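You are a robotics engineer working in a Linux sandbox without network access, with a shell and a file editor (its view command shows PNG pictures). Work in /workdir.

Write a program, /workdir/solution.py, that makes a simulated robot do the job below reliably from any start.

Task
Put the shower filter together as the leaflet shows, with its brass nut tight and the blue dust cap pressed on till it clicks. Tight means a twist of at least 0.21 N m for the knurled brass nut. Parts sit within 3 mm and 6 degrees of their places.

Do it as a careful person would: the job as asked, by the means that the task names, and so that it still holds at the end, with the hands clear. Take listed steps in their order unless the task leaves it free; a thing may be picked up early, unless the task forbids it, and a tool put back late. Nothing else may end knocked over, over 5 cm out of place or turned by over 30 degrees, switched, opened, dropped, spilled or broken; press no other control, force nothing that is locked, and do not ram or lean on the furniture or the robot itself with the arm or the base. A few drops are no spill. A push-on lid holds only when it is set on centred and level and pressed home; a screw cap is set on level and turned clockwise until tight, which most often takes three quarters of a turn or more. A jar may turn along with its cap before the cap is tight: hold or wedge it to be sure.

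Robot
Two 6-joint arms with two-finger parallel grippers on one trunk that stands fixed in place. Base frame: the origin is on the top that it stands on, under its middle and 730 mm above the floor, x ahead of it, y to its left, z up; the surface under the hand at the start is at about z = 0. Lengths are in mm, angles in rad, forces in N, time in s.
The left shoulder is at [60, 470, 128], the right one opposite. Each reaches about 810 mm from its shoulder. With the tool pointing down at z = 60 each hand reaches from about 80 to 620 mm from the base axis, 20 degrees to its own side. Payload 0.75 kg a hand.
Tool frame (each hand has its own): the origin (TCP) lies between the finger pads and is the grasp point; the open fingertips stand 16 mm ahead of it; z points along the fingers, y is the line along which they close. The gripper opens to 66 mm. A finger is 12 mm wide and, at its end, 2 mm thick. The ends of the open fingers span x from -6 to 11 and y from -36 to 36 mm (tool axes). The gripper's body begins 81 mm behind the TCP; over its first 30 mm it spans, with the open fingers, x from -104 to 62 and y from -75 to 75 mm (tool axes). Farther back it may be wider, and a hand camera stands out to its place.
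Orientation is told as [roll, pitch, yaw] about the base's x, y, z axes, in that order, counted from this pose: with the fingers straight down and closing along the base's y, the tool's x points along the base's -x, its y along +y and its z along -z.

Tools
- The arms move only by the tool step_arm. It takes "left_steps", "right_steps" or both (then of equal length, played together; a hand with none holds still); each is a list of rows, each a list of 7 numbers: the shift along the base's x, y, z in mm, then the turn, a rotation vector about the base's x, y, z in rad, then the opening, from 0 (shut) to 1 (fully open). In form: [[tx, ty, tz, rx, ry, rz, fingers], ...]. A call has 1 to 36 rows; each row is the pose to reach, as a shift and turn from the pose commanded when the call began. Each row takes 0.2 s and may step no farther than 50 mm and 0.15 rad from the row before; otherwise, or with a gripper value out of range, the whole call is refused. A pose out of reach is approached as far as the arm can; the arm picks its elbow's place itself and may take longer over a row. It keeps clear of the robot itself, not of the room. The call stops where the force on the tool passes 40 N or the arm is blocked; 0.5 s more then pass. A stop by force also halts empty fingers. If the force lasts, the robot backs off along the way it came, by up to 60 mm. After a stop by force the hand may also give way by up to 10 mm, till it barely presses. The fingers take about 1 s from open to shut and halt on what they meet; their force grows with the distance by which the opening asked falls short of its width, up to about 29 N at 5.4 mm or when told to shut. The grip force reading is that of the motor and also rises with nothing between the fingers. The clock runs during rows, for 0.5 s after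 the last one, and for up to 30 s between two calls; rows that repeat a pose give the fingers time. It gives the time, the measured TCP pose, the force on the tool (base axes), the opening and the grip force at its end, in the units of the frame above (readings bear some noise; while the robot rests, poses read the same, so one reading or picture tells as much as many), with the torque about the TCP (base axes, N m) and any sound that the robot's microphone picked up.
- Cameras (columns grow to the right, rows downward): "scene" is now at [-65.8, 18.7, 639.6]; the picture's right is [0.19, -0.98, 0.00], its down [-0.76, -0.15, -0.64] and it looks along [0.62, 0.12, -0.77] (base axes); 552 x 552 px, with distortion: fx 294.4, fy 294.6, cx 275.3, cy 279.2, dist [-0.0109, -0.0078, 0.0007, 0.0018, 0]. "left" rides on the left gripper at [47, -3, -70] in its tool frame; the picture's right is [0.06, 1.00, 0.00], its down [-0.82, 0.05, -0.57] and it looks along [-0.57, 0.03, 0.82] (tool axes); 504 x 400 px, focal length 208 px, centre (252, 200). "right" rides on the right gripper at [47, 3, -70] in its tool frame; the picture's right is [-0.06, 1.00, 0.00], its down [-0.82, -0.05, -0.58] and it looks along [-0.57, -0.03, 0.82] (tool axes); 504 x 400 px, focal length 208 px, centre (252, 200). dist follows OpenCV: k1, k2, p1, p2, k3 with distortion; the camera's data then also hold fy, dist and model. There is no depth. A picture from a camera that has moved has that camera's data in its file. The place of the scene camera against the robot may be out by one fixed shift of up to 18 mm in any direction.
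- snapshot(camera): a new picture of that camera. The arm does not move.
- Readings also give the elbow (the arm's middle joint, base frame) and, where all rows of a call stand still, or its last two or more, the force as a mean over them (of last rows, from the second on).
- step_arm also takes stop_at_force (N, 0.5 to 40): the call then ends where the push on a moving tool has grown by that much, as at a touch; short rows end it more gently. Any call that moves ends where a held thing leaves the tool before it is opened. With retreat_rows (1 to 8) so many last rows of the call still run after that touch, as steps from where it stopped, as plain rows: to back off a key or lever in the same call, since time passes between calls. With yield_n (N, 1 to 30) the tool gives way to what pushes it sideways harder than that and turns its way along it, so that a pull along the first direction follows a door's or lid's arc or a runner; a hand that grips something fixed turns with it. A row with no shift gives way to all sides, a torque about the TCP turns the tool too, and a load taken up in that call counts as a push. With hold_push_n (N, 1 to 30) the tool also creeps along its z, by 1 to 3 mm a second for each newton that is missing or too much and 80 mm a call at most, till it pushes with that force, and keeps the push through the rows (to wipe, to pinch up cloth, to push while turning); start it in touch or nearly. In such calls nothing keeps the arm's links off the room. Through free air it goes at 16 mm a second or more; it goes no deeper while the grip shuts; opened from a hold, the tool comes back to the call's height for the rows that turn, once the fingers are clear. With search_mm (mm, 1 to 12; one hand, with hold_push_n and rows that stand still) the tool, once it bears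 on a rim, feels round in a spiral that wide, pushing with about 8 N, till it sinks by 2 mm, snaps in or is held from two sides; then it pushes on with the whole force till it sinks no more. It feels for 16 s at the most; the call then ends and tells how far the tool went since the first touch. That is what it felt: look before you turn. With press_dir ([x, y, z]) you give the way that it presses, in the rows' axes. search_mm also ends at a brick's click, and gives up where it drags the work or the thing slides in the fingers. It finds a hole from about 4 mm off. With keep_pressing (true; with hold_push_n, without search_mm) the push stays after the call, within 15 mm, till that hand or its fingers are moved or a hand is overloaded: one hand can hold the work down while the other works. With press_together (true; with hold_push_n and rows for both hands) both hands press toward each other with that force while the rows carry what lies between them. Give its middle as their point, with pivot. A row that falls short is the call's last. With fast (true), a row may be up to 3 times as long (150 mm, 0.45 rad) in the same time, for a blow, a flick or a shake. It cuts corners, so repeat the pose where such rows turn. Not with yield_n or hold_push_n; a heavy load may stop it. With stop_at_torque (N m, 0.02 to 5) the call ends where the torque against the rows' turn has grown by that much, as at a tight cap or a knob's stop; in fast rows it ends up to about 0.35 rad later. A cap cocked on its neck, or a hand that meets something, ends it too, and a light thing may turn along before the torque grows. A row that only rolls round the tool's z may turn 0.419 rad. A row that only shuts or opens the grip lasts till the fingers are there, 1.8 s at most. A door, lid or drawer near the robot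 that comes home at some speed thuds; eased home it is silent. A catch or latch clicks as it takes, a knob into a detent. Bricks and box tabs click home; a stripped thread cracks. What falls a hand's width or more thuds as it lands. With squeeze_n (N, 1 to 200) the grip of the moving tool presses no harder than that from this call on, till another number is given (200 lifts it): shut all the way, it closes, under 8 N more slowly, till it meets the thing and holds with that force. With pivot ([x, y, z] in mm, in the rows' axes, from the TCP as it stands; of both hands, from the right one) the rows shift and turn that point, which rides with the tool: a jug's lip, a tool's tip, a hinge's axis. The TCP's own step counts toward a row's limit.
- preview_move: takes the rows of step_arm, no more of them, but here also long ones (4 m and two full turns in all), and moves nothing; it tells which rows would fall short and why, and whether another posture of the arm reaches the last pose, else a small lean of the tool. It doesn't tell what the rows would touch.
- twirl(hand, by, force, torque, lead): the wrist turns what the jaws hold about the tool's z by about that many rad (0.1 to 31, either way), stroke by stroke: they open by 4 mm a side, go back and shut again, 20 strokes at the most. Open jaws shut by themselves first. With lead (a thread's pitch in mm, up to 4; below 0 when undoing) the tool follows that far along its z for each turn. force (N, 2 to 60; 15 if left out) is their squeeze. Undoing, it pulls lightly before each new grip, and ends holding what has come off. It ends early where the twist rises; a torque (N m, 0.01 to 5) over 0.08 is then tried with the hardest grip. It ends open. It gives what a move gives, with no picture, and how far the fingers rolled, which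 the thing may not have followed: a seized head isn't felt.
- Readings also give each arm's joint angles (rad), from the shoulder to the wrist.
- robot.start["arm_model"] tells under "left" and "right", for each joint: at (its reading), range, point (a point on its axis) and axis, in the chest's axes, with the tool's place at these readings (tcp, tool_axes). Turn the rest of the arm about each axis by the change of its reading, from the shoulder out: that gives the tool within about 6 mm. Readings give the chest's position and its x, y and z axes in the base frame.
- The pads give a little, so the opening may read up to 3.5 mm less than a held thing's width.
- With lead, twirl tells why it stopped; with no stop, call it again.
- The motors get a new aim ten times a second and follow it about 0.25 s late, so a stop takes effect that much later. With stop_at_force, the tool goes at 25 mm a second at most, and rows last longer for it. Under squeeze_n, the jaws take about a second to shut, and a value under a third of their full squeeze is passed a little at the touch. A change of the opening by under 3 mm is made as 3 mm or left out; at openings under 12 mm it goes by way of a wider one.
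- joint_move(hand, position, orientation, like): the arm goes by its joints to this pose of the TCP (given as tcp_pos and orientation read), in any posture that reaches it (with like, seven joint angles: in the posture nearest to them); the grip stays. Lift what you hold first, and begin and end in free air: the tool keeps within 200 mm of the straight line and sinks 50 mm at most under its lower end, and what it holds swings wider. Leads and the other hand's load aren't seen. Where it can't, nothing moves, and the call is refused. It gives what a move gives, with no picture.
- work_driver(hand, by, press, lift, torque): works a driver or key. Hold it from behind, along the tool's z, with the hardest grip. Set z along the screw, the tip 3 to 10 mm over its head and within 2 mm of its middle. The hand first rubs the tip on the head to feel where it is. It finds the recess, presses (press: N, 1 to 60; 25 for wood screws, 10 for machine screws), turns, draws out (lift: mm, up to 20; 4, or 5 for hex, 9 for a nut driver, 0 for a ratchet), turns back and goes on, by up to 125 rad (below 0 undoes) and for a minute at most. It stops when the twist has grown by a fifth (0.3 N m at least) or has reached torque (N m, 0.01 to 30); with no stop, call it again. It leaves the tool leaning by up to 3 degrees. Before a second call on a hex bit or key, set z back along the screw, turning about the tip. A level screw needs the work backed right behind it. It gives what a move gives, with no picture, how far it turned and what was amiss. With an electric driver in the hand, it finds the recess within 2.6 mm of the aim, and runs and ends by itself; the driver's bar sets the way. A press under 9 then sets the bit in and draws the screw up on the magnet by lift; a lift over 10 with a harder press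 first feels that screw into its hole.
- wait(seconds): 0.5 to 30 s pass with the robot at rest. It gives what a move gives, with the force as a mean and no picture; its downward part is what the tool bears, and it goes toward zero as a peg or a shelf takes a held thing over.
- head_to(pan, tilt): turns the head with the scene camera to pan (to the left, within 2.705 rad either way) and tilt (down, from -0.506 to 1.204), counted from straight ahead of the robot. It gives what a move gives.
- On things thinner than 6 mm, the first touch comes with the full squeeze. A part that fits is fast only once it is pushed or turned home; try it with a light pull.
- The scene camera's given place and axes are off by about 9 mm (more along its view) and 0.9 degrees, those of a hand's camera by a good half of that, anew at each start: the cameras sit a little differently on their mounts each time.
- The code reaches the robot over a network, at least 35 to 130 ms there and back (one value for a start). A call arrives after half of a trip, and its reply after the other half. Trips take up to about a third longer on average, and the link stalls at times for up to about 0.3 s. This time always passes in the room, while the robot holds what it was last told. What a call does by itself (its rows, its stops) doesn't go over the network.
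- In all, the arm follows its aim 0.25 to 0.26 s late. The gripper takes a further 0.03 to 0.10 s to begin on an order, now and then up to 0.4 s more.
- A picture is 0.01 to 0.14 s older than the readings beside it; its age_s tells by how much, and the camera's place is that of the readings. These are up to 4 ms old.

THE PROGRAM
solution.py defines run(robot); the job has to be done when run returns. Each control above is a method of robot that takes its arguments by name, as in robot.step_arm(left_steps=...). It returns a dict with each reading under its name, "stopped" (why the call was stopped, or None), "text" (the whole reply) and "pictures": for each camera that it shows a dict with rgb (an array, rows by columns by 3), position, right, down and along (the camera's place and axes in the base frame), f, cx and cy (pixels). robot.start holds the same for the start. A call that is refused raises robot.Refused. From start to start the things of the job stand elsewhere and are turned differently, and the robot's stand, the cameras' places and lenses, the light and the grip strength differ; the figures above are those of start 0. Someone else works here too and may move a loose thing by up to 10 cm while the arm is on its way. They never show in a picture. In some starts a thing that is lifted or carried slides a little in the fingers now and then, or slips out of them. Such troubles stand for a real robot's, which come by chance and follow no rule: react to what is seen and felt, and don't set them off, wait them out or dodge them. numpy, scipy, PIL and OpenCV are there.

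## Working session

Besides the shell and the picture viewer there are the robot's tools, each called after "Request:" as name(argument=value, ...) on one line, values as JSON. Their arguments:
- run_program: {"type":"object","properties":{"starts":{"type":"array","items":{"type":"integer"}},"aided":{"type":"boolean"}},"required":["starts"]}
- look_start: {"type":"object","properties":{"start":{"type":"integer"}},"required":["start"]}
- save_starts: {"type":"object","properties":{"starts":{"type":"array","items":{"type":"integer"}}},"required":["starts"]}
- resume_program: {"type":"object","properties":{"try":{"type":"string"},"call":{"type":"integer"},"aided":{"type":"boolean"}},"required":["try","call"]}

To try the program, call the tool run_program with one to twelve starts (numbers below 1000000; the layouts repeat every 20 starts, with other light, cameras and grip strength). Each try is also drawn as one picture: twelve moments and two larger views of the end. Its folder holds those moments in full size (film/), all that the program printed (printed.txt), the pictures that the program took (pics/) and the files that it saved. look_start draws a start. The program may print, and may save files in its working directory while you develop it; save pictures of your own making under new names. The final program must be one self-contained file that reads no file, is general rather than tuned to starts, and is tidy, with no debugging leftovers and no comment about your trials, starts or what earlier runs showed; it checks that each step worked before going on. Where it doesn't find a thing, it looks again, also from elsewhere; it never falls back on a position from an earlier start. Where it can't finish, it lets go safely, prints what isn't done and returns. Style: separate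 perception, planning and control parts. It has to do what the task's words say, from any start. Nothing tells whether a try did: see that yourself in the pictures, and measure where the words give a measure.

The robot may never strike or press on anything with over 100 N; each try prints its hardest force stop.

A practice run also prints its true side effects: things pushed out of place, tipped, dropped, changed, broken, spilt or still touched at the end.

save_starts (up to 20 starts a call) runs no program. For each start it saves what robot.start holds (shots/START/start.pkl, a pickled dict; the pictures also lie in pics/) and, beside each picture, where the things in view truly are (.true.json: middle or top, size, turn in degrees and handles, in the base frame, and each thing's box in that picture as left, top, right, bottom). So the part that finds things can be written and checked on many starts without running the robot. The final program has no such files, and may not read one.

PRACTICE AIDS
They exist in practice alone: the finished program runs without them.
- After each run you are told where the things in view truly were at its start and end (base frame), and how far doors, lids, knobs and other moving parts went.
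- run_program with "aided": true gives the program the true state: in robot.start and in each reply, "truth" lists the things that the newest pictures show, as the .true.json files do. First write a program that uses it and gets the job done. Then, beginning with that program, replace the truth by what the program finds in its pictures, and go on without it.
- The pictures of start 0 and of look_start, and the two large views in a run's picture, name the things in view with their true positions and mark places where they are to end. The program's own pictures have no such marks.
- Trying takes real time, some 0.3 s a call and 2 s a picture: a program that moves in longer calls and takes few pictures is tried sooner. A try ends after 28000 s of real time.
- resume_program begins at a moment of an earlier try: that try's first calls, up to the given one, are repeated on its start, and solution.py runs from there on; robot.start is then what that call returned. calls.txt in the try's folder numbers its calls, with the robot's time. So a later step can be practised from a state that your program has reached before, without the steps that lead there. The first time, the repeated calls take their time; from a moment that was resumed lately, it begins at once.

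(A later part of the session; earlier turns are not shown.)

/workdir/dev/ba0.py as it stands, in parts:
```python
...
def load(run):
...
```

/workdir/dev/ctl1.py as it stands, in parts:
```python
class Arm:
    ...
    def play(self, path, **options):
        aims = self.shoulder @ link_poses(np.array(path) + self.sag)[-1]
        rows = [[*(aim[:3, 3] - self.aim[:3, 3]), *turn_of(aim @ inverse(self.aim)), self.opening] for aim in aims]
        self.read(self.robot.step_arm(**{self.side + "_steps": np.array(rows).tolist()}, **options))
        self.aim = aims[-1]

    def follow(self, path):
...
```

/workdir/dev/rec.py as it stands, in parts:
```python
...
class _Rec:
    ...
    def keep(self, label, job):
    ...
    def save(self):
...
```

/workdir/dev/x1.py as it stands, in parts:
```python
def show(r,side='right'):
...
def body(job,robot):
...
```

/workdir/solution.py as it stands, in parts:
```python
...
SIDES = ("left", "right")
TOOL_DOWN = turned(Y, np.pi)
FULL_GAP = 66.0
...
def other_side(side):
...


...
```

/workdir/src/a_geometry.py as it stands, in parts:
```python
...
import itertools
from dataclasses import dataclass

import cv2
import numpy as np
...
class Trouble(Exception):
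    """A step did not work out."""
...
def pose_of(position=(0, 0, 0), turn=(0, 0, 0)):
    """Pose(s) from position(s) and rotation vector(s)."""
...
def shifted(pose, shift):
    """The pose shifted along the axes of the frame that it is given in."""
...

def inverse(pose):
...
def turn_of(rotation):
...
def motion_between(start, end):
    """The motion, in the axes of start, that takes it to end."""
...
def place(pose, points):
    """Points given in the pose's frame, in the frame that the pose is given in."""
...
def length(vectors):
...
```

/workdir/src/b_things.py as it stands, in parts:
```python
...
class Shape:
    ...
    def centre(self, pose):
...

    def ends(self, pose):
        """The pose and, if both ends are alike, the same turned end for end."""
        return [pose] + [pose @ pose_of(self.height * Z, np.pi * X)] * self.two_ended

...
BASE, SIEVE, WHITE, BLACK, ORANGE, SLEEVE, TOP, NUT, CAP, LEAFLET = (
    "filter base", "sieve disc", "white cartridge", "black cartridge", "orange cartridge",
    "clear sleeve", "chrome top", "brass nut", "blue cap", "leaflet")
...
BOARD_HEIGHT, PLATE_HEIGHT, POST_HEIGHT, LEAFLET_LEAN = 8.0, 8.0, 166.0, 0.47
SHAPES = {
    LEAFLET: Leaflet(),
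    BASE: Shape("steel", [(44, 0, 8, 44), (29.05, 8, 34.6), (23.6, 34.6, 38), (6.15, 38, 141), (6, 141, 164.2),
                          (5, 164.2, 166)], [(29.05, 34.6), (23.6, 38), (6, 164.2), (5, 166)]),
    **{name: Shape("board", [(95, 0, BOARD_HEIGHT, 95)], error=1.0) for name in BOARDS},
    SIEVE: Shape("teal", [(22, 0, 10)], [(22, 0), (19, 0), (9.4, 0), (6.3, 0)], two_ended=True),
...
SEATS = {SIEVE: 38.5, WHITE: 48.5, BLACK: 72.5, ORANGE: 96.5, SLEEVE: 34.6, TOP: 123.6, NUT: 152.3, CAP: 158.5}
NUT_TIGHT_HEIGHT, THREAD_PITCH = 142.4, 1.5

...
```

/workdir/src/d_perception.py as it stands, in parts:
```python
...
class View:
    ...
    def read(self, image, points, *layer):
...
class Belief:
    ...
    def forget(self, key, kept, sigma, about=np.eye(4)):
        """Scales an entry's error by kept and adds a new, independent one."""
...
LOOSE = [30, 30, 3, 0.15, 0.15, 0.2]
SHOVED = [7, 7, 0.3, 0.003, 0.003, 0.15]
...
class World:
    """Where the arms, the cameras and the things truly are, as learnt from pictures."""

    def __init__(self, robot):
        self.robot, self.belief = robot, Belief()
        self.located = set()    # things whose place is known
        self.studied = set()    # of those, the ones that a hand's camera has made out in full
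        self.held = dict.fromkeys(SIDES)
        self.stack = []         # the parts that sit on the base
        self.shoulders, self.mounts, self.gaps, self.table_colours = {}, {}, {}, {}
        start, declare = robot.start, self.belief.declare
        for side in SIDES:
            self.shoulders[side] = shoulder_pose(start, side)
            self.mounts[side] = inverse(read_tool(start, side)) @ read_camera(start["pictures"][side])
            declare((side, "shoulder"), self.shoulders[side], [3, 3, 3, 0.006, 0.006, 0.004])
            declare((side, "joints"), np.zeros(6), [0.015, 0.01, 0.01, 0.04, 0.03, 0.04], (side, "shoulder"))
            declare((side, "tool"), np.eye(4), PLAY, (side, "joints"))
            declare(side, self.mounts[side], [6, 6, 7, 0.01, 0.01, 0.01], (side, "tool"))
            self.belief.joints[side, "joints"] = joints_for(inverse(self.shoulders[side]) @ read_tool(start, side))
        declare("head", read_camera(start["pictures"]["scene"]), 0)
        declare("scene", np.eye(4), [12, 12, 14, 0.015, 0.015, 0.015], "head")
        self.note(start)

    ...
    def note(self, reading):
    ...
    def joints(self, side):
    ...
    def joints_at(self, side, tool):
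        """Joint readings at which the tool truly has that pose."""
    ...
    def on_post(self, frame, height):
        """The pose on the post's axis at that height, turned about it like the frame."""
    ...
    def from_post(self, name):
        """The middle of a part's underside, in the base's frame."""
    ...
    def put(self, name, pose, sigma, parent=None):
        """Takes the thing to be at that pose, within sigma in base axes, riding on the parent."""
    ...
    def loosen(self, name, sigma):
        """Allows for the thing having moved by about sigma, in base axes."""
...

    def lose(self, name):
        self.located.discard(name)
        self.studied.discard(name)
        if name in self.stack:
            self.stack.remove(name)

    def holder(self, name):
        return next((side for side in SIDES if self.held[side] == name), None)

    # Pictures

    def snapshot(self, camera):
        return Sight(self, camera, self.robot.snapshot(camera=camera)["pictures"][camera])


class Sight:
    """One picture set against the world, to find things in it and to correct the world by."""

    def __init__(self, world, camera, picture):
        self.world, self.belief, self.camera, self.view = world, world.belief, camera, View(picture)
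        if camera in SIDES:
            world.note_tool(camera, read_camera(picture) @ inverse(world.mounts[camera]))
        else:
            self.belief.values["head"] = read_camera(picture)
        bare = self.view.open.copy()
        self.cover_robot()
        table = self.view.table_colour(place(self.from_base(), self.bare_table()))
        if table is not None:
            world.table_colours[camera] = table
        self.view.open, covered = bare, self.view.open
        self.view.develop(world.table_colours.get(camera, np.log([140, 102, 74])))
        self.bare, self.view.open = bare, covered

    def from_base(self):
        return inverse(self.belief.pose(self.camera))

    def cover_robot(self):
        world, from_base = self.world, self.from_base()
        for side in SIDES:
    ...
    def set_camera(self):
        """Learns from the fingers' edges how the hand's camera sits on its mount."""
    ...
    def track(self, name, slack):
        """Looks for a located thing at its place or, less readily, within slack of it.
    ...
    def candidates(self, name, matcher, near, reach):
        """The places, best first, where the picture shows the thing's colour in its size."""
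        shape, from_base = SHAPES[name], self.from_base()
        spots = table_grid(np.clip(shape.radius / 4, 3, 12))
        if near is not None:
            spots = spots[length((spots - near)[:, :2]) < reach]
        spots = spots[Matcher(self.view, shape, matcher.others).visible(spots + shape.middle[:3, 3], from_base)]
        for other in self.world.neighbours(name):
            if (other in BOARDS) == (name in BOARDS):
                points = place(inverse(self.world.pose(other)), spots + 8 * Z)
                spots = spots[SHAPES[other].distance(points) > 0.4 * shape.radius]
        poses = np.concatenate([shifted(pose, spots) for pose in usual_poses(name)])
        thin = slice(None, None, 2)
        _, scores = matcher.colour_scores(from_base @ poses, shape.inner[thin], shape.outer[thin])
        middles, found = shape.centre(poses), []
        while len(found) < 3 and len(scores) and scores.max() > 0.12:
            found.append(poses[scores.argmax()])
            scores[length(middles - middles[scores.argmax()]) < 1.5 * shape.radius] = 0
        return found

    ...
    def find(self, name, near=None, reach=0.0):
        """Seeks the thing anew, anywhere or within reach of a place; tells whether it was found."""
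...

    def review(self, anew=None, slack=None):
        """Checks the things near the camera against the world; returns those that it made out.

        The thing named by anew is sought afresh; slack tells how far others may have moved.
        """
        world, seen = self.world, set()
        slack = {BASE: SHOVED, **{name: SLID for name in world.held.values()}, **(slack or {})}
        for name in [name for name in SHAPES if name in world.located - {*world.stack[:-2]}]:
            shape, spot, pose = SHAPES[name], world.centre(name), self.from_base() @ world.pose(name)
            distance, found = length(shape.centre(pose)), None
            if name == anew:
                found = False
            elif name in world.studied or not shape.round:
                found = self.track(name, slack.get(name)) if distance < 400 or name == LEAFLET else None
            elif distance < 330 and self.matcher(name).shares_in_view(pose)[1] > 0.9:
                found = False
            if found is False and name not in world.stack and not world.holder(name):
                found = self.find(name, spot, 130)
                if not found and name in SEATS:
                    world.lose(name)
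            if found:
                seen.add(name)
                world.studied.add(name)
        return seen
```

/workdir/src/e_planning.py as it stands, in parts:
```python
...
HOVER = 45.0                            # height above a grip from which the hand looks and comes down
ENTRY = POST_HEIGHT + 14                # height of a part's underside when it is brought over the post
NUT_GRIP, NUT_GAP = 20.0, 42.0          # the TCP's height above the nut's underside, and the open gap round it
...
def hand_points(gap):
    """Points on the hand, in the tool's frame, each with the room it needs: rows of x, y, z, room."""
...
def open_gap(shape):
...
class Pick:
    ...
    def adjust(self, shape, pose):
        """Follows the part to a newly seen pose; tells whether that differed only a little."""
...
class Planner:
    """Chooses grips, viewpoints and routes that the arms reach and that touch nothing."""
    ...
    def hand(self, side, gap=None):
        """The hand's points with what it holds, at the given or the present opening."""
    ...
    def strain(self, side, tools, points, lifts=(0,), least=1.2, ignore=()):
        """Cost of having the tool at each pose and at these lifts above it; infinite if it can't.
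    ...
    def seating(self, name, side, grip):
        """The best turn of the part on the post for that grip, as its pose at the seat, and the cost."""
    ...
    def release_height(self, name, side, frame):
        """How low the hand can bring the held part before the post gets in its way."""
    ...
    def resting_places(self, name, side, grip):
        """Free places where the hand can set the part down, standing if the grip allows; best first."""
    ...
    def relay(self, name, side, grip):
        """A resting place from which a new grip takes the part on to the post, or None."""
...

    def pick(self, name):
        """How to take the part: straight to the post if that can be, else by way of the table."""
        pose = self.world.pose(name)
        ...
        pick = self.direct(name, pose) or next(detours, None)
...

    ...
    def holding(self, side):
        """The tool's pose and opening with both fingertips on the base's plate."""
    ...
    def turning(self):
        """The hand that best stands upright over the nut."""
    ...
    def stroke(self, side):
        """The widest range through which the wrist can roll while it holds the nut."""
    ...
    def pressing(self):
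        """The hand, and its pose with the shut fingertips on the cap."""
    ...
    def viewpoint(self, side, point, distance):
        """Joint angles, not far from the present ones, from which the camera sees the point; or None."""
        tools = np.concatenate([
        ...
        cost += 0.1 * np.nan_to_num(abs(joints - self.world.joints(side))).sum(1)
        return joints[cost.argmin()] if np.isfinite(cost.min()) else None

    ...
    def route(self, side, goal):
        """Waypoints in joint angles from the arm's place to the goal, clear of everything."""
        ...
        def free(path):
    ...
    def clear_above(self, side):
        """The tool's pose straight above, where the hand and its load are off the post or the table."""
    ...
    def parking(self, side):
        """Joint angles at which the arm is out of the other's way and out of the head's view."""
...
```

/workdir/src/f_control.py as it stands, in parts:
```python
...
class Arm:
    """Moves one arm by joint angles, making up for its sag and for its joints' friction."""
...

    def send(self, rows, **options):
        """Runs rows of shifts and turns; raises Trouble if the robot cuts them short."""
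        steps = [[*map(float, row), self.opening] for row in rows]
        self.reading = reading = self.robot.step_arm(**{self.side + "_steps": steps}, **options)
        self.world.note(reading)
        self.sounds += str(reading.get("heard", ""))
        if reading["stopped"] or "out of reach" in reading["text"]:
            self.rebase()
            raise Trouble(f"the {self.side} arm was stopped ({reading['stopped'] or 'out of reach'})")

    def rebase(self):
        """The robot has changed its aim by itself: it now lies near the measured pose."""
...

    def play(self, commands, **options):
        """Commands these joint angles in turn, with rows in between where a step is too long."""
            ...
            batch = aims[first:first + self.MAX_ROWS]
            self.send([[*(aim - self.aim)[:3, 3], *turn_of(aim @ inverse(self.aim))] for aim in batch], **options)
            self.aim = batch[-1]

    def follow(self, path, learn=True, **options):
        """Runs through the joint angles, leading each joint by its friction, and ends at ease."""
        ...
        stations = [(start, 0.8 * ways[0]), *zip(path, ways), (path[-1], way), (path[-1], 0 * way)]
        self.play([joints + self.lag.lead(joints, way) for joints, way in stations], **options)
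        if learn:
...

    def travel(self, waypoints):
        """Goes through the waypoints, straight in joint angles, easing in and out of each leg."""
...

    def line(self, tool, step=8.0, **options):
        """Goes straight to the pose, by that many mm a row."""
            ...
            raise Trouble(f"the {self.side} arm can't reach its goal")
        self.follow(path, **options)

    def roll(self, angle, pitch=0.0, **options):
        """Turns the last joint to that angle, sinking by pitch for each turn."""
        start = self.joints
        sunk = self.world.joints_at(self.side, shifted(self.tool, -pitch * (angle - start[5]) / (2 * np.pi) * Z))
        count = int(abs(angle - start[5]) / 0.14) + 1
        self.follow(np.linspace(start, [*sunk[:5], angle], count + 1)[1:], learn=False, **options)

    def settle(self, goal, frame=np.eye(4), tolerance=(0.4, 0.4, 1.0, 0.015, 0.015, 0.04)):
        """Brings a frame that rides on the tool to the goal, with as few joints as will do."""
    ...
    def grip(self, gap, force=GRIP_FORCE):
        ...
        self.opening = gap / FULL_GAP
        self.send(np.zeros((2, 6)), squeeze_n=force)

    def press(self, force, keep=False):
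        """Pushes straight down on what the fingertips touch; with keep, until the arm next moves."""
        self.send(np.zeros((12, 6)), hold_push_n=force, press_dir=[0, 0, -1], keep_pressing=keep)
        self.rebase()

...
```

```bash
cd /workdir && for r in 015 016; do echo "== $r"; awk '/^def body/,0' runs/$r*/solution.py | cut -c1-220 | grep -v _STATE | head -60; done; cat runs/017_start9/printed.txt | tail -24 | cut -c1-200; cat runs/019_start9/printed.txt | cut -c1-260 | tail; ls -la solution.py; python3 -c "
import pickle
l=pickle.load(open('runs/019_start9/log.pkl','rb'))
for n,k,r in l:
    if n=='step_arm' and 'heard' in r: print(r['heard'], r['text'])
"
```

```text
== 015
def body(job,robot):
    w=job.world;arm=job.arms['right'];side='right';helper=job.arms['left']
    w.held[side]=None
    w.put(NUT,w.pose(BASE)@pose_of(152.5*Z),[.3,.3,1,.01,.01,0],BASE);w.stack.append(NUT)
    w.belief.forget(BASE,1,[2,2,0,0,0,.03])
    arm.line(shifted(arm.tool,25*Z),5)
    job.look(side);over=arm.joints.copy();job.park(side)
    hold,cost=job.planner.holding('left')
    job.go('left',w.joints_at('left',shifted(w.pose(BASE)@hold,25*Z)@pose_of(-25*Z)))
    helper.grip(HOLDING_GAP)
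    print(job.look('left'))
    helper.line(shifted(w.pose(BASE)@hold,5*Z),6)
    print(helper.settle(shifted(w.pose(BASE)@hold,4*Z),tolerance=(1.5,1.5,1.5,.03,.03,.02)))
    helper.line(w.pose(BASE)@hold,2,learn=False);show(helper.reading,'left')
    tru(robot,'left')
    r=helper.take(robot.step_arm(left_steps=[[0,0,0,0,0,0,helper.opening]]*10,hold_push_n=15,press_dir=[0,0,-1],keep_pressing=True));show(r,'left');tru(robot,'left')
    robot.keep('held',job)
    def roll(to,**o):
        j=arm.joints.copy();n=int(abs(to-j[5])/0.14)+1
        path=np.tile(j,(n,1));path[:,5]=np.linspace(j[5],to,n+1)[1:]
        return arm.follow(path,learn=False,**o)
    arm.grip(42);job.go(side,over)
    for k in range(4):
        arm.grip(42)
        roll(-2.3)
        w.belief.forget(BASE,1,[2,2,0,0,0,.05])
        w.belief.forget(NUT,1,[0,0,2,0,0,0]);seen=job.look(side)
        z=w.belief.values[NUT][2,3]
        goal=job.over_post(NUT,side,arm.tool,z+4+11)@pose_of(turn=np.pi*X)
        if k==0:
            arm.line(goal,4);job.look(side);goal=job.over_post(NUT,side,arm.tool,z+4+11)@pose_of(turn=np.pi*X)
        e=arm.settle(goal,tolerance=(.4,.4,1,.015,.015,1))
        print(k,seen.get(NUT),seen.get(BASE),'z',round(z,1),e*[1,1,1,57,57,57],arm.joints)
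        arm.grip(0,20)
        r=roll(2.3);show(r);print('    helper',r['left_tcp_pos'],r['left_force'])
        tru(robot)
    arm.grip(42)
    robot.keep('four',job)

np.set_printoptions(precision=1, suppress=True, linewidth=200)
def run(robot):
    robot=_Rec(robot);robot.calls=229
    finally: robot.save()
== 016
def body(job,robot):
    w=job.world;arm=job.arms['right'];side='right';helper=job.arms['left']
    def roll(to,step=0.14,**o):
        j=arm.joints.copy();n=int(abs(to-j[5])/step)+1
        path=np.tile(j,(n,1));path[:,5]=np.linspace(j[5],to,n+1)[1:]
        return arm.follow(path,learn=False,**o)
    def regrip(at,force):
        arm.grip(42)
        roll(at)
        w.belief.forget(BASE,1,[1,1,0,0,0,.03])
        w.belief.forget(NUT,1,[0,0,2,0,0,0]);seen=job.look(side)
        z=w.belief.values[NUT][2,3]
        goal=job.over_post(NUT,side,arm.tool,z+5+11)@pose_of(turn=np.pi*X)
        e=arm.settle(goal,tolerance=(.4,.4,1,.015,.015,1))
        print(seen.get(NUT),seen.get(BASE),'z',round(z,1),e*[1,1,1,57,57,57])
        arm.grip(0,force)
    for k in range(8):
        regrip(-2.2,20)
        r=roll(2.3,stop_at_torque=0.15);show(r);print(arm.joints[5])
        tru(robot)
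        if r['stopped']: break
    print(r['text'][:200])
    arm.aim=read_tool(r,side)
    robot.keep('snug',job)
    arm.grip(0,200)
    for k in range(14):
        r=arm.take(robot.step_arm(right_steps=[[0,0,0,0,0,-0.06,0]]*3))
        print(round(arm.joints[5],3),r['right_torque'],r['stopped'],r.get('sound'),[(t['yaw']) for t in robot.snapshot(camera='right')['truth'] if 'nut' in t['name'] or 'base' in t['name']] if k%2 else '')

np.set_printoptions(precision=1, suppress=True, linewidth=200)
def run(robot):
    robot=_Rec(robot);robot.calls=290
    finally: robot.save()
z 147.2 [ 0.3 -0.1  0.3  0.2  0.3 -0. ] 29.2 20.3
[0.39, -0.06, 0.02] [(103.0, 83.0), (-152.0, 153.0)]
z 146.0 [ 0.3  0.   0.3  0.4  0.8 -0. ] 29.2 20.1
[0.24, 0.0, 0.05] [(102.0, 83.0), (-50.0, 152.0)]
z 144.7 [-0.2 -0.3 -1.1 -0.2  0.9  0.1] 28.6 20.2
[-0.07, 0.23, 0.05] [(102.0, 83.0), (47.0, 150.0)]
z 143.3 [-0.1 -0.3 -0.8  0.   1.   0. ] 28.1 19.9
[0.29, 0.03, 0.07] [(101.0, 83.0), (151.0, 149.0)]
z 142.6 [-0.2 -0.  -0.7 -0.3  0.6 -0.1] 28.3 19.6
-1.91 0.05 [(101.0, 83.0), (137.0, 149.0)]
-1.61 -0.05 [(101.0, 83.0), (120.0, 149.0)]
-1.32 0.02 [(101.0, 83.0), (104.0, 149.0)]
-1.02 0.02 [(101.0, 83.0), (87.0, 149.0)]
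-0.73 0.0 [(101.0, 83.0), (70.0, 149.0)]
-0.43 0.03 [(101.0, 83.0), (54.0, 149.0)]
-0.14 0.01 [(101.0, 83.0), (37.0, 148.0)]
0.16 0.05 [(101.0, 83.0), (20.0, 148.0)]
0.45 0.02 [(101.0, 83.0), (3.0, 148.0)]
0.75 0.03 [(101.0, 83.0), (-13.0, 148.0)]
1.04 0.05 [(101.0, 83.0), (-30.0, 148.0)]
1.33 0.14 [(101.0, 83.0), (-46.0, 148.0)]
1.62 0.3 [(101.0, 83.0), (-57.0, 148.0)]
1.91 0.08 [(101.0, 83.0), (-58.0, 148.0)]
2.19 0.47 [(101.0, 83.0), (-62.0, 148.0)]
None 748.3 [239.5, -15.8, 187.3] [-0.021, -0.019, 1.164] [4.3, 10.8, 20.8] [-0.4, 0.3, -0.01] 0.0 ['heard: snap']
   T [('ter base', [235.0, -12.0, 83.0], 101.0, 0), ('dust cap', [236.0, -15.0, 165.0], 54.0, 0)]
None 750.9 [239.5, -15.8, 187.4] [-0.021, -0.042, 1.166] [2.7, 7.3, 28.5] [-0.48, 0.26, 0.08] 0.0 []
   T [('ter base', [235.0, -12.0, 83.0], 101.0, 0), ('dust cap', [236.0, -15.0, 165.0], 54.0, 0)]
None 753.5 [239.5, -15.7, 187.5] [-0.019, -0.053, 1.166] [3.2, 6.5, 32.4] [-0.56, 0.32, 0.01] 0.0 []
   T [('ter base', [235.0, -12.0, 83.0], 101.0, 0), ('dust cap', [236.0, -15.0, 165.0], 54.0, 0)]
stopped in row 10 (right hand): the force on the tool passed its limit at 40 N (the readings are from after the stop); the commanded pose is now the measured one 756.2 [239.2, -15.4, 187.5] [-0.016, -0.066, 1.166] [2.7, 6.4, 2.3] [-0.1, 0.07, 0.01] 0.0 ['stops
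   T [('ter base', [235.0, -12.0, 83.0], 101.0, 0), ('dust cap', [236.0, -15.0, 165.0], 55.0, 0)]
   T [('ter base', [235.0, -12.0, 83.0], 101.0, 0), ('dust cap', [236.0, -15.0, 165.0], 55.0, 0)]
True [  0.1   0.1 156.2]
-rw-r--r-- 1 agent agent 77425 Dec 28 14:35 solution.py
snap time: 748.3
left_tcp_pos: [287.5, 483.8, 248.2]
left_orientation: [0.002, -0.004, -0.005]
left_force: [-0.1, -0.5, -0.6]
left_mean force: [0.31, 0.04, -0.02]
left_torque: [0.02, -0.06, 0.03]
left_finger_gap: 59.0
left_grasp_force: 0.0
left_joint angles: [-0.059, -0.433, 0.0, 1.929, -0.002, 1.644, -0.066]
left_elbow: [-12.0, 466.2, 425.0]
right_tcp_pos: [239.5, -15.8, 187.3]
right_orientation: [-0.021, -0.019, 1.164]
right_force: [4.3, 10.8, 20.8]
right_mean force: [4.31, 10.42, 19.36]
right_torque: [-0.4, 0.3, -0.01]
right_finger_gap: 0.0
right_grasp_force: 15.6
right_joint angles: [1.203, 0.454, 0.0, 1.065, -0.023, 1.606, 0.037]
right_elbow: [126.9, -297.1, 371.0]
right joints allow a turn about the tool's z of: [2.967, -2.967]
chest position: [-0.1, -0.1, 128.0]
chest axes: [[1.0, 0.0, 0.0001], [0.0, 1.0, 0.0], [-0.0001, 0.0, 1.0]]
head pan, tilt: [0.065, 1.201]
heard: snap
```

View /workdir/start0/pics/000_scene.png

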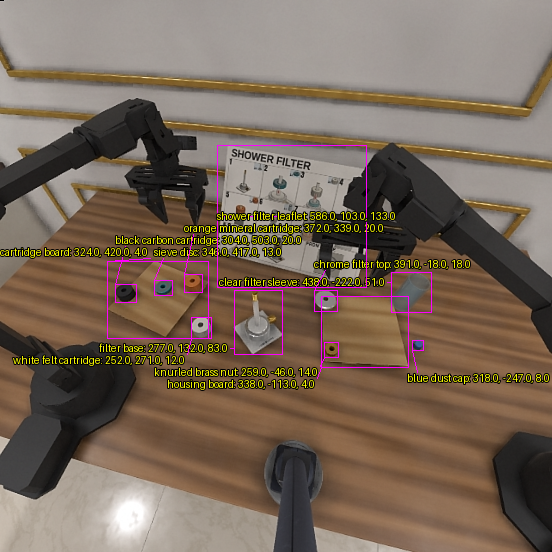

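```bash
cd /workdir && cat > src/g_job.py <<'EOF'


# ----------------------------------------------------------------------------------------
# The job
# ----------------------------------------------------------------------------------------

ATTEMPTS = 8
HEAD_POSES = (0.0, 0.95), (0.6, 0.9), (-0.6, 0.9)
SWEEP = np.array([(320, 130, 0), (320, 400, 0), (170, 200, 0), (480, 250, 0)])
BASE_PUSH, NUT_SQUEEZE, CAP_PUSHES = 15, 24, (12, 17, 22, 26, 30)

# Twists in N m: where the nut begins to bite, what will do if the pads slip, and what is aimed at.
# The last two leave room for the wrist's friction above the 0.21 N m that count as tight.
BITING, ENOUGH, FIRM = 0.17, 0.28, 0.34


class Rig:
    """The two arms with their cameras: gets about, and finds things."""

    def __init__(self, robot):
        self.robot, self.world = robot, World(robot)
        self.planner = Planner(self.world)
        self.arms = {side: Arm(robot, self.world, side) for side in SIDES}

    def go(self, side, joints):
        self.arms[side].travel(self.planner.route(side, joints))

    def reach(self, side, tool):
        """Brings the tool to that pose, with the other arm out of the way."""
        self.park(other_side(side))
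        self.go(side, self.world.joints_at(side, tool))

    def park(self, *sides):
        for side in sides:
            if abs(self.world.joints(side) - self.planner.parking(side)).max() > 0.1:
                self.go(side, self.planner.parking(side))

    def rise(self, side):
        tool = self.planner.clear_above(side)
        if tool[2, 3] > self.world.tool(side)[2, 3] + 2:
            self.arms[side].line(tool, 12)

    def look(self, side, anew=None, slack=None):
        return self.world.snapshot(side).review(anew, slack)

    def confirm(self, side, *names):
        """Looks, and raises Trouble unless the base and these parts are about where they were."""
        before, seen = self.world.pose(BASE), self.look(side)
        if BASE not in seen:
            self.world.studied.discard(BASE)
        for name in (BASE, *names):
            if name not in seen:
                raise Trouble(f"the {name} doesn't show where it should be")
        change = motion_between(before, self.world.pose(BASE))
        if length(change[:3]) > 20 or length(change[3:]) > 0.35:
            raise Trouble("the base has been moved")

    def view(self, side, point, distance):
        """Points the hand's camera at that point; tells whether it could."""
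        tool = self.planner.viewpoint(side, point, distance)
        if tool is not None:
            self.reach(side, tool)
        return tool is not None

    def study(self, name, side):
        """Looks at a thing from close by; tells whether it was made out."""
        if name == BASE:
            return self.view(side, self.world.centre(BASE) + 60 * Z, 180) and BASE in self.look(side)
        return self.view(side, self.world.centre(name), 150) and name in self.look(side, anew=name)

    def sightings(self, name):
        """Looks for a thing from ever new places, and yields each time that it seems to show."""
        if name in self.world.located:
            yield
        for pan, tilt in HEAD_POSES:
            self.park(*SIDES)
            self.world.turn_head(pan, tilt)
            if self.world.snapshot("scene").find(name):
                yield
        for side, spot in itertools.product(SIDES, SWEEP):
            spot = spot * [1, np.sign(self.world.shoulders[side][1, 3]), 1]
            if self.view(side, spot, 200) and self.world.snapshot(side).find(name):
                yield

    def locate(self, name):
        """Makes sure that a hand's camera has made the thing out."""
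        if name in self.world.studied:
            return
        for _ in self.sightings(name):
            if any(self.study(name, side) for side in self.world.sides_near(name)):
                return
            self.world.lose(name)
        raise Trouble(f"the {name} is nowhere to be seen")

    def survey(self):
        """Finds all things with the head's camera, then lets the hands' cameras look closer."""
        world = self.world
        for side in SIDES:
            Sight(world, side, self.robot.start["pictures"][side]).set_camera()
            self.arms[side].travel([self.planner.parking(side)])
        sight = world.snapshot("scene")
        for name in SHAPES:
            sight.find(name)
        self.locate(BASE)
        for side in world.sides_near(BASE):
            if side != world.sides_near(BASE)[0]:
                self.study(BASE, side)
            for name in SEATS:
                if name in world.located - world.studied and world.sides_near(name)[0] == side:
                    self.study(name, side)

    def withdraw(self):
        """Lets go of all that isn't carried and lifts the hands clear, the higher one first."""
        for side in sorted(SIDES, key=lambda side: -self.world.tool(side)[2, 3]):
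            if not self.arms[side].opening and not self.world.held[side]:
                self.arms[side].grip(min(self.world.gaps[side] + 14, FULL_GAP))
            self.rise(side)


class Job(Rig):
    """The assembly. Each step checks its outcome and raises Trouble if that is amiss."""

    def __init__(self, robot):
        super().__init__(robot)
        self.steps = [(f"put the {name} on", partial(self.mount, name)) for name in SEATS]
        self.steps.insert(-1, ("tighten the nut", self.tighten))
        self.steps = [("find the parts", self.survey), *self.steps, ("press the cap home", self.press_cap)]

    def run(self):
        """Works through the steps; those that are left in the list are not done."""
        while self.steps:
            self.persist(self.steps[0][1])
            del self.steps[0]

    def persist(self, step):
        for attempt in range(ATTEMPTS):
            try:
                if attempt:
                    self.withdraw()
                return step()
            except Trouble:
                if attempt == ATTEMPTS - 1:
                    raise

    def stand_clear(self):
        """Sets down what is still carried and takes both arms away from the work."""
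        for side, name in self.world.held.items():
            if name:
                self.set_down(name, side, self.planner.resting_place(name, side))
        self.withdraw()
        self.park(*SIDES)

    # Taking and placing

    def fetch(self, name):
        """Takes the part from the table; returns the hand that has it."""
        world, shape = self.world, SHAPES[name]
        self.locate(name)
        pick = self.planner.pick(name)
        side, arm = pick.side, self.arms[pick.side]
        arm.grip(open_gap(shape))
        self.reach(side, shifted(pick.tool, HOVER * Z))
        for lift, how in ((18, dict(anew=name)), (0, dict(slack={name: SHOVED}))):
            if name not in self.look(side, **how):
                world.studied.discard(name)
                raise Trouble(f"the {name} doesn't show where it was")
            if not pick.adjust(shape, world.pose(name)) or not self.planner.allows(name, pick):
                raise Trouble(f"the {name} lies otherwise than it seemed")
            arm.line(shifted(pick.tool, lift * Z), 6)
            arm.settle(shifted(pick.tool, lift * Z), tolerance=(1, 0.8, 0.8 + lift / 15, 0.03, 0.03, 0.06))
        arm.grip(0)
        if not shape.fills(world.gaps[side]):
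            raise Trouble(f"the fingers missed the {name}")
        world.take(name, side, pick.frame)
        arm.line(shifted(arm.tool, HOVER * Z))
        self.look(side)
        return side

    def set_down(self, name, side, pose):
        world, arm = self.world, self.arms[side]
        self.reach(side, shifted(pose, HOVER * Z) @ world.grip(name))
        self.look(side)
        arm.line(shifted(pose, 7 * Z) @ world.grip(name), 6)
        arm.settle(shifted(pose, Z), inverse(world.grip(name)), (2, 2, 0.7, 0.03, 0.03, 0.1))
        world.release(side)
        arm.grip(open_gap(SHAPES[name]))
        arm.line(shifted(arm.tool, HOVER * Z))
        self.look(side, anew=name)

    def mount(self, name):
        """Brings the part from wherever it is to its seat on the base."""
        world = self.world
        self.locate(BASE)
        if not world.holder(name) and name in world.at_post:
            return self.check_seat(name, world.sides_near(BASE)[0])
        for _ in range(3):
            side = world.holder(name) or self.fetch(name)
            frame, cost = self.planner.seating(name, side, world.grip(name))
            if np.isfinite(cost):
                self.thread(name, side, frame)
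                return self.check_seat(name, side)
            self.set_down(name, side, self.planner.resting_place(name, side))
        raise Trouble(f"no grip takes the {name} to the post")

    def thread(self, name, side, frame):
        """Slides the held part, turned like the frame, down the post and lets it go."""
        world, arm = self.world, self.arms[side]
        mouth = SEATS[ORANGE] + SHAPES[ORANGE].height if name == SLEEVE else POST_HEIGHT
        self.reach(side, world.on_post(frame, ENTRY) @ world.grip(name))
        for glance in range(4):
            world.loosen(name, [0.5, 0.5, 0.5, 0.02, 0.02, 0])
            self.confirm(side, name)
            goal = world.on_post(frame, mouth + 2.5)
            miss = length(motion_between(goal, world.pose(name))[:2])
            if not glance:
                arm.line(goal @ world.grip(name), 5)
            arm.settle(goal, inverse(world.grip(name)))
            if glance and miss < 1.2:
                break
        arm.line(world.on_post(frame, max(mouth - 11, SEATS[name])) @ world.grip(name), 3, learn=False)
        world.loosen(name, [0.5, 0.5, 1.5, 0.03, 0.03, 0])
        self.look(side)
        if world.from_post(name)[2] > mouth - 2 or length(world.from_post(name)[:2]) > 4:
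            raise Trouble(f"the {name} didn't go over the post")
        height = self.planner.release_height(name, side, frame)
        if height < world.from_post(name)[2] - 1.5:
            arm.line(world.on_post(frame, height) @ world.grip(name), learn=False)
        world.release(side)
        arm.grip(open_gap(SHAPES[name]))
        self.rise(side)

    def check_seat(self, name, side):
        world = self.world
        world.loosen(BASE, [2, 2, 0, 0, 0, 0.03])
        if not self.view(side, world.pose(BASE)[:3, 3] + SEATS[name] * Z, 110) or not world.snapshot(side).find_on_post(name):
            raise Trouble(f"the {name} doesn't show on the post")
        if world.from_post(name)[2] > SEATS[name] + 2:
            raise Trouble(f"the {name} hangs above its seat")

    # The nut and the cap

    def hold_base(self, side):
        """Pins the base's plate to the table with the fingertips of that hand."""
        world, arm = self.world, self.arms[side]
        tool, gap = self.planner.holding(side)
        arm.grip(max(gap, NUT_GAP))
        self.reach(side, shifted(world.pose(BASE) @ tool, 25 * Z) @ pose_of(-25 * Z))
        self.confirm(side)
        arm.grip(gap)
        arm.line(shifted(world.pose(BASE) @ tool, 5 * Z), 6)
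        arm.settle(shifted(world.pose(BASE) @ tool, 4 * Z), tolerance=(1.5, 1.5, 1.5, 0.03, 0.03, 0.02))
        arm.line(world.pose(BASE) @ tool, 2, learn=False)
        arm.press(BASE_PUSH, keep=True)

    def grip_nut(self, side):
        """Takes hold of the nut, upright over the post; returns how far it has yet to go down."""
        world, arm = self.world, self.arms[side]
        for _ in range(3):
            world.loosen(BASE, [1, 1, 0, 0, 0, 0.03])
            world.loosen(NUT, [0, 0, 2, 0, 0, 0])
            self.confirm(side, NUT)
            height = max(world.from_post(NUT)[2], NUT_TIGHT_HEIGHT)
            goal = world.on_post(arm.tool @ TOOL_DOWN, height + NUT_GRIP) @ TOOL_DOWN
            if length((goal - arm.tool)[:3, 3]) < 6:
                break
            arm.line(goal, 4)
        arm.settle(goal, tolerance=(0.4, 0.4, 1, 0.01, 0.01, 1))
        arm.grip(0, NUT_SQUEEZE)
        if not SHAPES[NUT].fills(world.gaps[side]):
            raise Trouble("the fingers missed the nut")
        return height - NUT_TIGHT_HEIGHT

    def screw_down(self, side, first, last):
        """Turns the nut stroke by stroke, at the end in small steps, till it is tight; returns the twist."""
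        arm, twists = self.arms[side], []
        for _ in range(int(14 * 2 * np.pi / (last - first))):
            way_left = self.grip_nut(side)
            count = int((last - first) / 0.25) + 1 if way_left < 2.2 or twists else 1
            for angle in np.linspace(first, last, count + 1)[1:]:
                arm.roll(angle)
                twists += [arm.twist] * (arm.twist > BITING)
                if way_left < 2.2 and max(twists, default=0) > (FIRM if len(twists) < 4 else ENOUGH):
                    return max(twists)
                if len(twists) > 12:
                    raise Trouble(f"the nut stops {way_left:.0f} mm above its seat, at {max(twists):.2f} N m")
            arm.grip(NUT_GAP)
            arm.roll(first)
        raise Trouble("the nut doesn't get tight")

    def tighten(self):
        world = self.world
        self.locate(BASE)
        side = self.planner.turning()
        self.hold_base(other_side(side))
        first, last = self.planner.stroke(side)
        self.arms[side].grip(NUT_GAP)
        above = world.joints_at(side, world.pose(BASE) @ pose_of((SEATS[NUT] + NUT_GRIP + 12) * Z) @ TOOL_DOWN)
        self.go(side, np.r_[above[:5], first])
        twist = self.screw_down(side, first, last)
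        print(f"The nut is tight: {twist:.2f} N m.")
        self.withdraw()
        self.park(side, other_side(side))

    def press_cap(self):
        world = self.world
        self.locate(BASE)
        side, tool = self.planner.pressing()
        arm = self.arms[side]
        if not self.clicked():
            arm.grip(NUT_GAP)
            self.reach(side, shifted(world.pose(BASE) @ tool, 18 * Z))
            self.confirm(side, CAP)
            arm.grip(0)
            arm.line(shifted(world.pose(BASE) @ tool, 5 * Z), 3)
            arm.settle(shifted(world.pose(BASE) @ tool, 4 * Z), tolerance=(0.8, 0.8, 1, 0.03, 0.03, 1))
            arm.line(world.pose(BASE) @ tool, 2, learn=False)
            for force in CAP_PUSHES:
                if not self.clicked():
                    arm.press(force)
            arm.line(shifted(arm.tool, 30 * Z))
            arm.grip(NUT_GAP)
        if not self.clicked():
            raise Trouble("the cap doesn't click")
        self.check_seat(CAP, side)
        print("The cap has clicked home.")

    def clicked(self):
        return any(word in arm.sounds for arm in self.arms.values() for word in ("snap", "click"))
EOF
cat > src/h_main.py <<'EOF'


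def run(robot):
    job = Job(robot)
    try:
        job.run()
    except Trouble as trouble:
        print(f"Gave up: {trouble}. Not done: {'; '.join(title for title, _ in job.steps)}.")
    try:
        job.persist(job.stand_clear)
    except Trouble as trouble:
        print(f"The hands are not clear: {trouble}.")
EOF
python3 - <<'EOF'
import re
def sub(f,a,b,n=1):
    s=open(f).read(); assert a in s,(f,a); open(f,'w').write(s.replace(a,b,n))
sub('src/a_geometry.py','from dataclasses import dataclass\n','from dataclasses import dataclass\nfrom functools import partial\n')
sub('src/b_things.py','''    def ends(self, pose):''','''    def fills(self, gap):
        """Whether shut fingers that read this gap have the shape between them."""
        return -4.5 < gap - 2 * self.radius < 2.5

    def ends(self, pose):''')
sub('src/b_things.py','NUT_TIGHT_HEIGHT, THREAD_PITCH = 142.4, 1.5','NUT_TIGHT_HEIGHT = 142.4')
d='src/d_perception.py'
sub(d,'''        self.stack = []         # the parts that sit on the base
''','''        self.at_post = set()    # parts that were last let go on the post
        self.stack = []         # of those, the ones that were seen to sit there
''')
sub(d,'''    def lose(self, name):
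        self.located.discard(name)
        self.studied.discard(name)
        if name in self.stack:
            self.stack.remove(name)

    def holder(self, name):
        return next((side for side in SIDES if self.held[side] == name), None)

    # Pictures
''','''    def lose(self, name):
        self.located.discard(name)
        self.studied.discard(name)
        if name in self.stack:
            self.stack.remove(name)

    def sides_near(self, name):
        """The hands, an empty one first, and of two empty ones the one whose shoulder is nearer."""
        return sorted(SIDES, key=lambda side: (self.held[side] is not None,
                                               length(self.shoulders[side][:3, 3] - self.centre(name))))

    # What the hands carry

    def holder(self, name):
        return next((side for side in SIDES if self.held[side] == name), None)

    def grip(self, name):
        """The pose of the tool that carries the part, in the part's frame."""
        return inverse(self.belief.values[name])

    def take(self, name, side, pose):
        self.put(name, pose, [2, 2, 1.5, 0.06, 0.06, 0.01], (side, "tool"))
        self.held[side] = name

    def release(self, side):
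        """The part leaves the hand; where it comes to rest remains to be seen."""
        name, self.held[side] = self.held[side], None
        if length(self.from_post(name)[:2]) < 15:
            self.at_post.add(name)
        self.put(name, self.pose(name), LOOSE)
        self.lose(name)

    # Pictures

    def turn_head(self, pan, tilt):
        self.robot.head_to(pan=pan, tilt=tilt)
        self.belief.forget("scene", 1, [5, 5, 5, 0.004, 0.004, 0.004])
''')
sub(d,'''        for name in [name for name in SHAPES if name in world.located - {*world.stack[:-2]}]:''','''        for name in [name for name in SHAPES if name in {anew, *world.located} - {*world.stack[:-2]}]:''')
sub(d,'''                points = place(inverse(self.world.pose(other)), spots + 8 * Z)
''','''                points = place(inverse(self.world.pose(other)), spots + (22 if other == BASE else 8) * Z)
''')
sub(d,'''    def review(self, anew=None, slack=None):''','''    def find_on_post(self, name):
        """Seeks the part on the post, from its seat upward; tells whether it was found."""
        world = self.world
        world.lose(name)
        self.review()
        for height in np.arange(SEATS[name], POST_HEIGHT + 12, 12):
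            world.put(name, world.pose(BASE) @ pose_of(height * Z), [0.5, 0.5, 4, 0.015, 0.015, 0], BASE)
            if self.track(name, None):
                world.stack.append(name)
                world.studied.add(name)
                return True
        world.lose(name)
        world.at_post.discard(name)
        return False

    def review(self, anew=None, slack=None):''')
e='src/e_planning.py'
sub(e,'''        """Joint angles, not far from the present ones, from which the camera sees the point; or None."""''','''        """A pose of the tool, not far from the present one, from which the camera sees the point; or None."""''')
sub(e,'''        return joints[cost.argmin()] if np.isfinite(cost.min()) else None''','''        return tools[cost.argmin()] if np.isfinite(cost.min()) else None''')
sub(e,'''    def pick(self, name):''','''    def resting_place(self, name, side):
        """Where to set the held part down: for a new grip if that can be, else anywhere free."""
        grip = self.world.grip(name)
        for pose in (self.relay(name, side, grip), *self.resting_places(name, side, grip)[:1]):
            if pose is not None:
                return pose
        raise Trouble(f"there is no place to set the {name} down")

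    def allows(self, name, pick):
        """Whether the pick is still clear of everything."""
        points = hand_points(open_gap(SHAPES[name]))
        return np.isfinite(self.strain(pick.side, pick.tool[None], points, (0, HOVER / 2), -1.5, [name])[0])

    def pick(self, name):''')
f='src/f_control.py'
sub(f,'''        """Runs rows of shifts and turns; raises Trouble if the robot cuts them short."""
        steps = [[*map(float, row), self.opening] for row in rows]
        self.reading = reading = self.robot.step_arm(**{self.side + "_steps": steps}, **options)
        self.world.note(reading)
        self.sounds += str(reading.get("heard", ""))
        if reading["stopped"] or "out of reach" in reading["text"]:
            self.rebase()
            raise Trouble(f"the {self.side} arm was stopped ({reading['stopped'] or 'out of reach'})")
''','''        """Runs rows of shifts and turns; raises Trouble if they are cut short or the load is lost."""
        world, side, load = self.world, self.side, self.world.held[self.side]
        steps = [[*map(float, row), self.opening] for row in rows]
        try:
            self.reading = reading = self.robot.step_arm(**{side + "_steps": steps}, **options)
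        except self.robot.Refused as refusal:
            raise Trouble(f"the {side} arm refused to move ({refusal})") from refusal
        world.note(reading)
        self.sounds += str(reading.get("heard", ""))
        stop = reading["stopped"] or "out of reach" * ("out of reach" in reading["text"])
        if stop:
            self.rebase()
        if load and not SHAPES[load].fills(world.gaps[side]):
            world.release(side)
            raise Trouble(f"the {load} slipped out of the {side} hand")
        if stop:
            raise Trouble(f"the {side} arm was stopped ({stop})")
''')
sub(f,'''            self.send([[*(aim - self.aim)[:3, 3], *turn_of(aim @ inverse(self.aim))] for aim in batch], **options)
            self.aim = batch[-1]
''','''            rows = [[*(aim - self.aim)[:3, 3], *turn_of(aim @ inverse(self.aim))] for aim in batch]
            self.send(rows, batch[-1])
''')
sub(f,'def send(self, rows, **options):','def send(self, rows, aim, **options):')
sub(f,'''        stop = reading["stopped"] or''','''        self.aim = aim
        stop = reading["stopped"] or''')
sub(f,'def play(self, commands, **options):','def play(self, commands):')
sub(f,'def follow(self, path, learn=True, **options):','def follow(self, path, learn=True):')
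sub(f,'for joints, way in stations], **options)','for joints, way in stations])')
sub(f,'def line(self, tool, step=8.0, **options):','def line(self, tool, step=8.0, learn=True):')
sub(f,'self.follow(path, **options)','self.follow(path, learn)')
sub(f,'''    def roll(self, angle, pitch=0.0, **options):
        """Turns the last joint to that angle, sinking by pitch for each turn."""
        start = self.joints
        sunk = self.world.joints_at(self.side, shifted(self.tool, -pitch * (angle - start[5]) / (2 * np.pi) * Z))
        count = int(abs(angle - start[5]) / 0.14) + 1
        self.follow(np.linspace(start, [*sunk[:5], angle], count + 1)[1:], learn=False, **options)
''','''    def roll(self, angle):
        """Turns the last joint to that angle."""
        count = int(abs(angle - self.joints[5]) / 0.14) + 1
        self.follow(np.linspace(self.joints, [*self.joints[:5], angle], count + 1)[1:], learn=False)
''')
sub(f,'self.send(np.zeros((2, 6)), squeeze_n=force)','self.send(np.zeros((2, 6)), self.aim, squeeze_n=force)')
sub(f,'self.send(np.zeros((12, 6)), hold_push_n','self.send(np.zeros((12, 6)), self.aim, hold_push_n')
EOF
cat > dev/devrun.py <<'EOF'

np.set_printoptions(precision=1, suppress=True, linewidth=200)
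import functools as _ft, traceback as _tb, time as _tm
_LINES=[]
def _say(robot,*a):
    _LINES.append(f"[{robot.calls}] "+' '.join(str(x) for x in a))
def _instrument(robot):
    init=Trouble.__init__
    def tinit(self,*a):
        init(self,*a); _say(robot,'TROUBLE',*a); print(f'[{robot.calls}] !',str(a[0])[:70])
    Trouble.__init__=tinit
    review=Sight.review
    def rev(self,anew=None,slack=None):
        w=self.world; seen=review(self,anew,slack)
        robot.note('look',self.camera,seen,{n:w.pose(n) for n in w.located},w.belief.pose(self.camera),dict(w.held))
        return seen
    Sight.review=rev
    def wrap(cls,name,after=None,keep=False):
        f=getattr(cls,name)
        def g(self,*a,**k):
            if keep: robot.keep(f"{name}_{'_'.join(str(x).split()[-1 if x in (NUT,CAP,TOP,SLEEVE) else 0] for x in a if isinstance(x,str))}_{robot.calls}",self)
            _say(robot,'>',name,*[x for x in a if isinstance(x,(str,float))])
            r=f(self,*a,**k)
            if after: _say(robot,'  ',name,*after(self,r,*a))
            return r
        g.__name__=name; g.__qualname__=f.__qualname__
        setattr(cls,name,g)
    D=np.array([1,1,1,57.3,57.3,57.3])
    wrap(Job,'mount',keep=True); wrap(Job,'tighten',keep=True); wrap(Job,'press_cap',keep=True)
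    wrap(Job,'fetch',lambda j,r,n:(r,j.world.gaps[r],'lean',round(np.degrees(np.arccos(-j.world.grip(n)[2,2]))),'grip',j.world.grip(n)[:3,3]))
    wrap(Job,'thread',keep=True); wrap(Job,'set_down'); wrap(Job,'hold_base'); wrap(Rig,'study',lambda j,r,*a:(r,))
    wrap(Job,'check_seat',lambda j,r,n,s:(n,j.world.from_post(n)-SEATS[n]*Z))
    wrap(Job,'grip_nut',lambda j,r,s:(round(r,1),j.world.gaps[s],j.arms[s].reading[s+'_grasp_force']))
    wrap(Planner,'release_height',lambda p,r,n,*a:(round(r-SEATS[n]),'entered',p.world.from_post(n)))
    roll=Arm.roll
    def rl(self,a):
        roll(self,a)
        if not self.opening: _LINES[-1]+=f' {self.twist:.2f}'
    Arm.roll=rl
    press=Arm.press
    def pr(self,force,keep=False):
        press(self,force,keep); _say(robot,'   press',force,self.reading[self.side+'_force'],self.sounds)
    Arm.press=pr
_run=run
def _go(robot,body):
    _instrument(robot); t=_tm.process_time()
    try: body()
    except Exception:
        _LINES.append(_tb.format_exc()); print(_tb.format_exc()[-600:])
    finally:
        last=[r for n,k,r in robot.log if r and 'time' in r][-1]
        print('calls',robot.calls,'robot time',last['time'],'cpu',round(_tm.process_time()-t))
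        open('trace.txt','w').write('\n'.join(_LINES)); robot.save()
def run(robot):
    robot=_Rec(robot)
    _go(robot,lambda:_run(robot))
EOF
cat > build.sh <<'EOF'
#!/bin/sh
cd /workdir; cat src/[a-h]_*.py dev/rec.py ${1:-dev/devrun.py} > solution.py; python3 -c "import solution"
EOF
./build.sh; python3 -m pyflakes solution.py 2>&1 | head
```

```text
python3.13: No module named pyflakes
```

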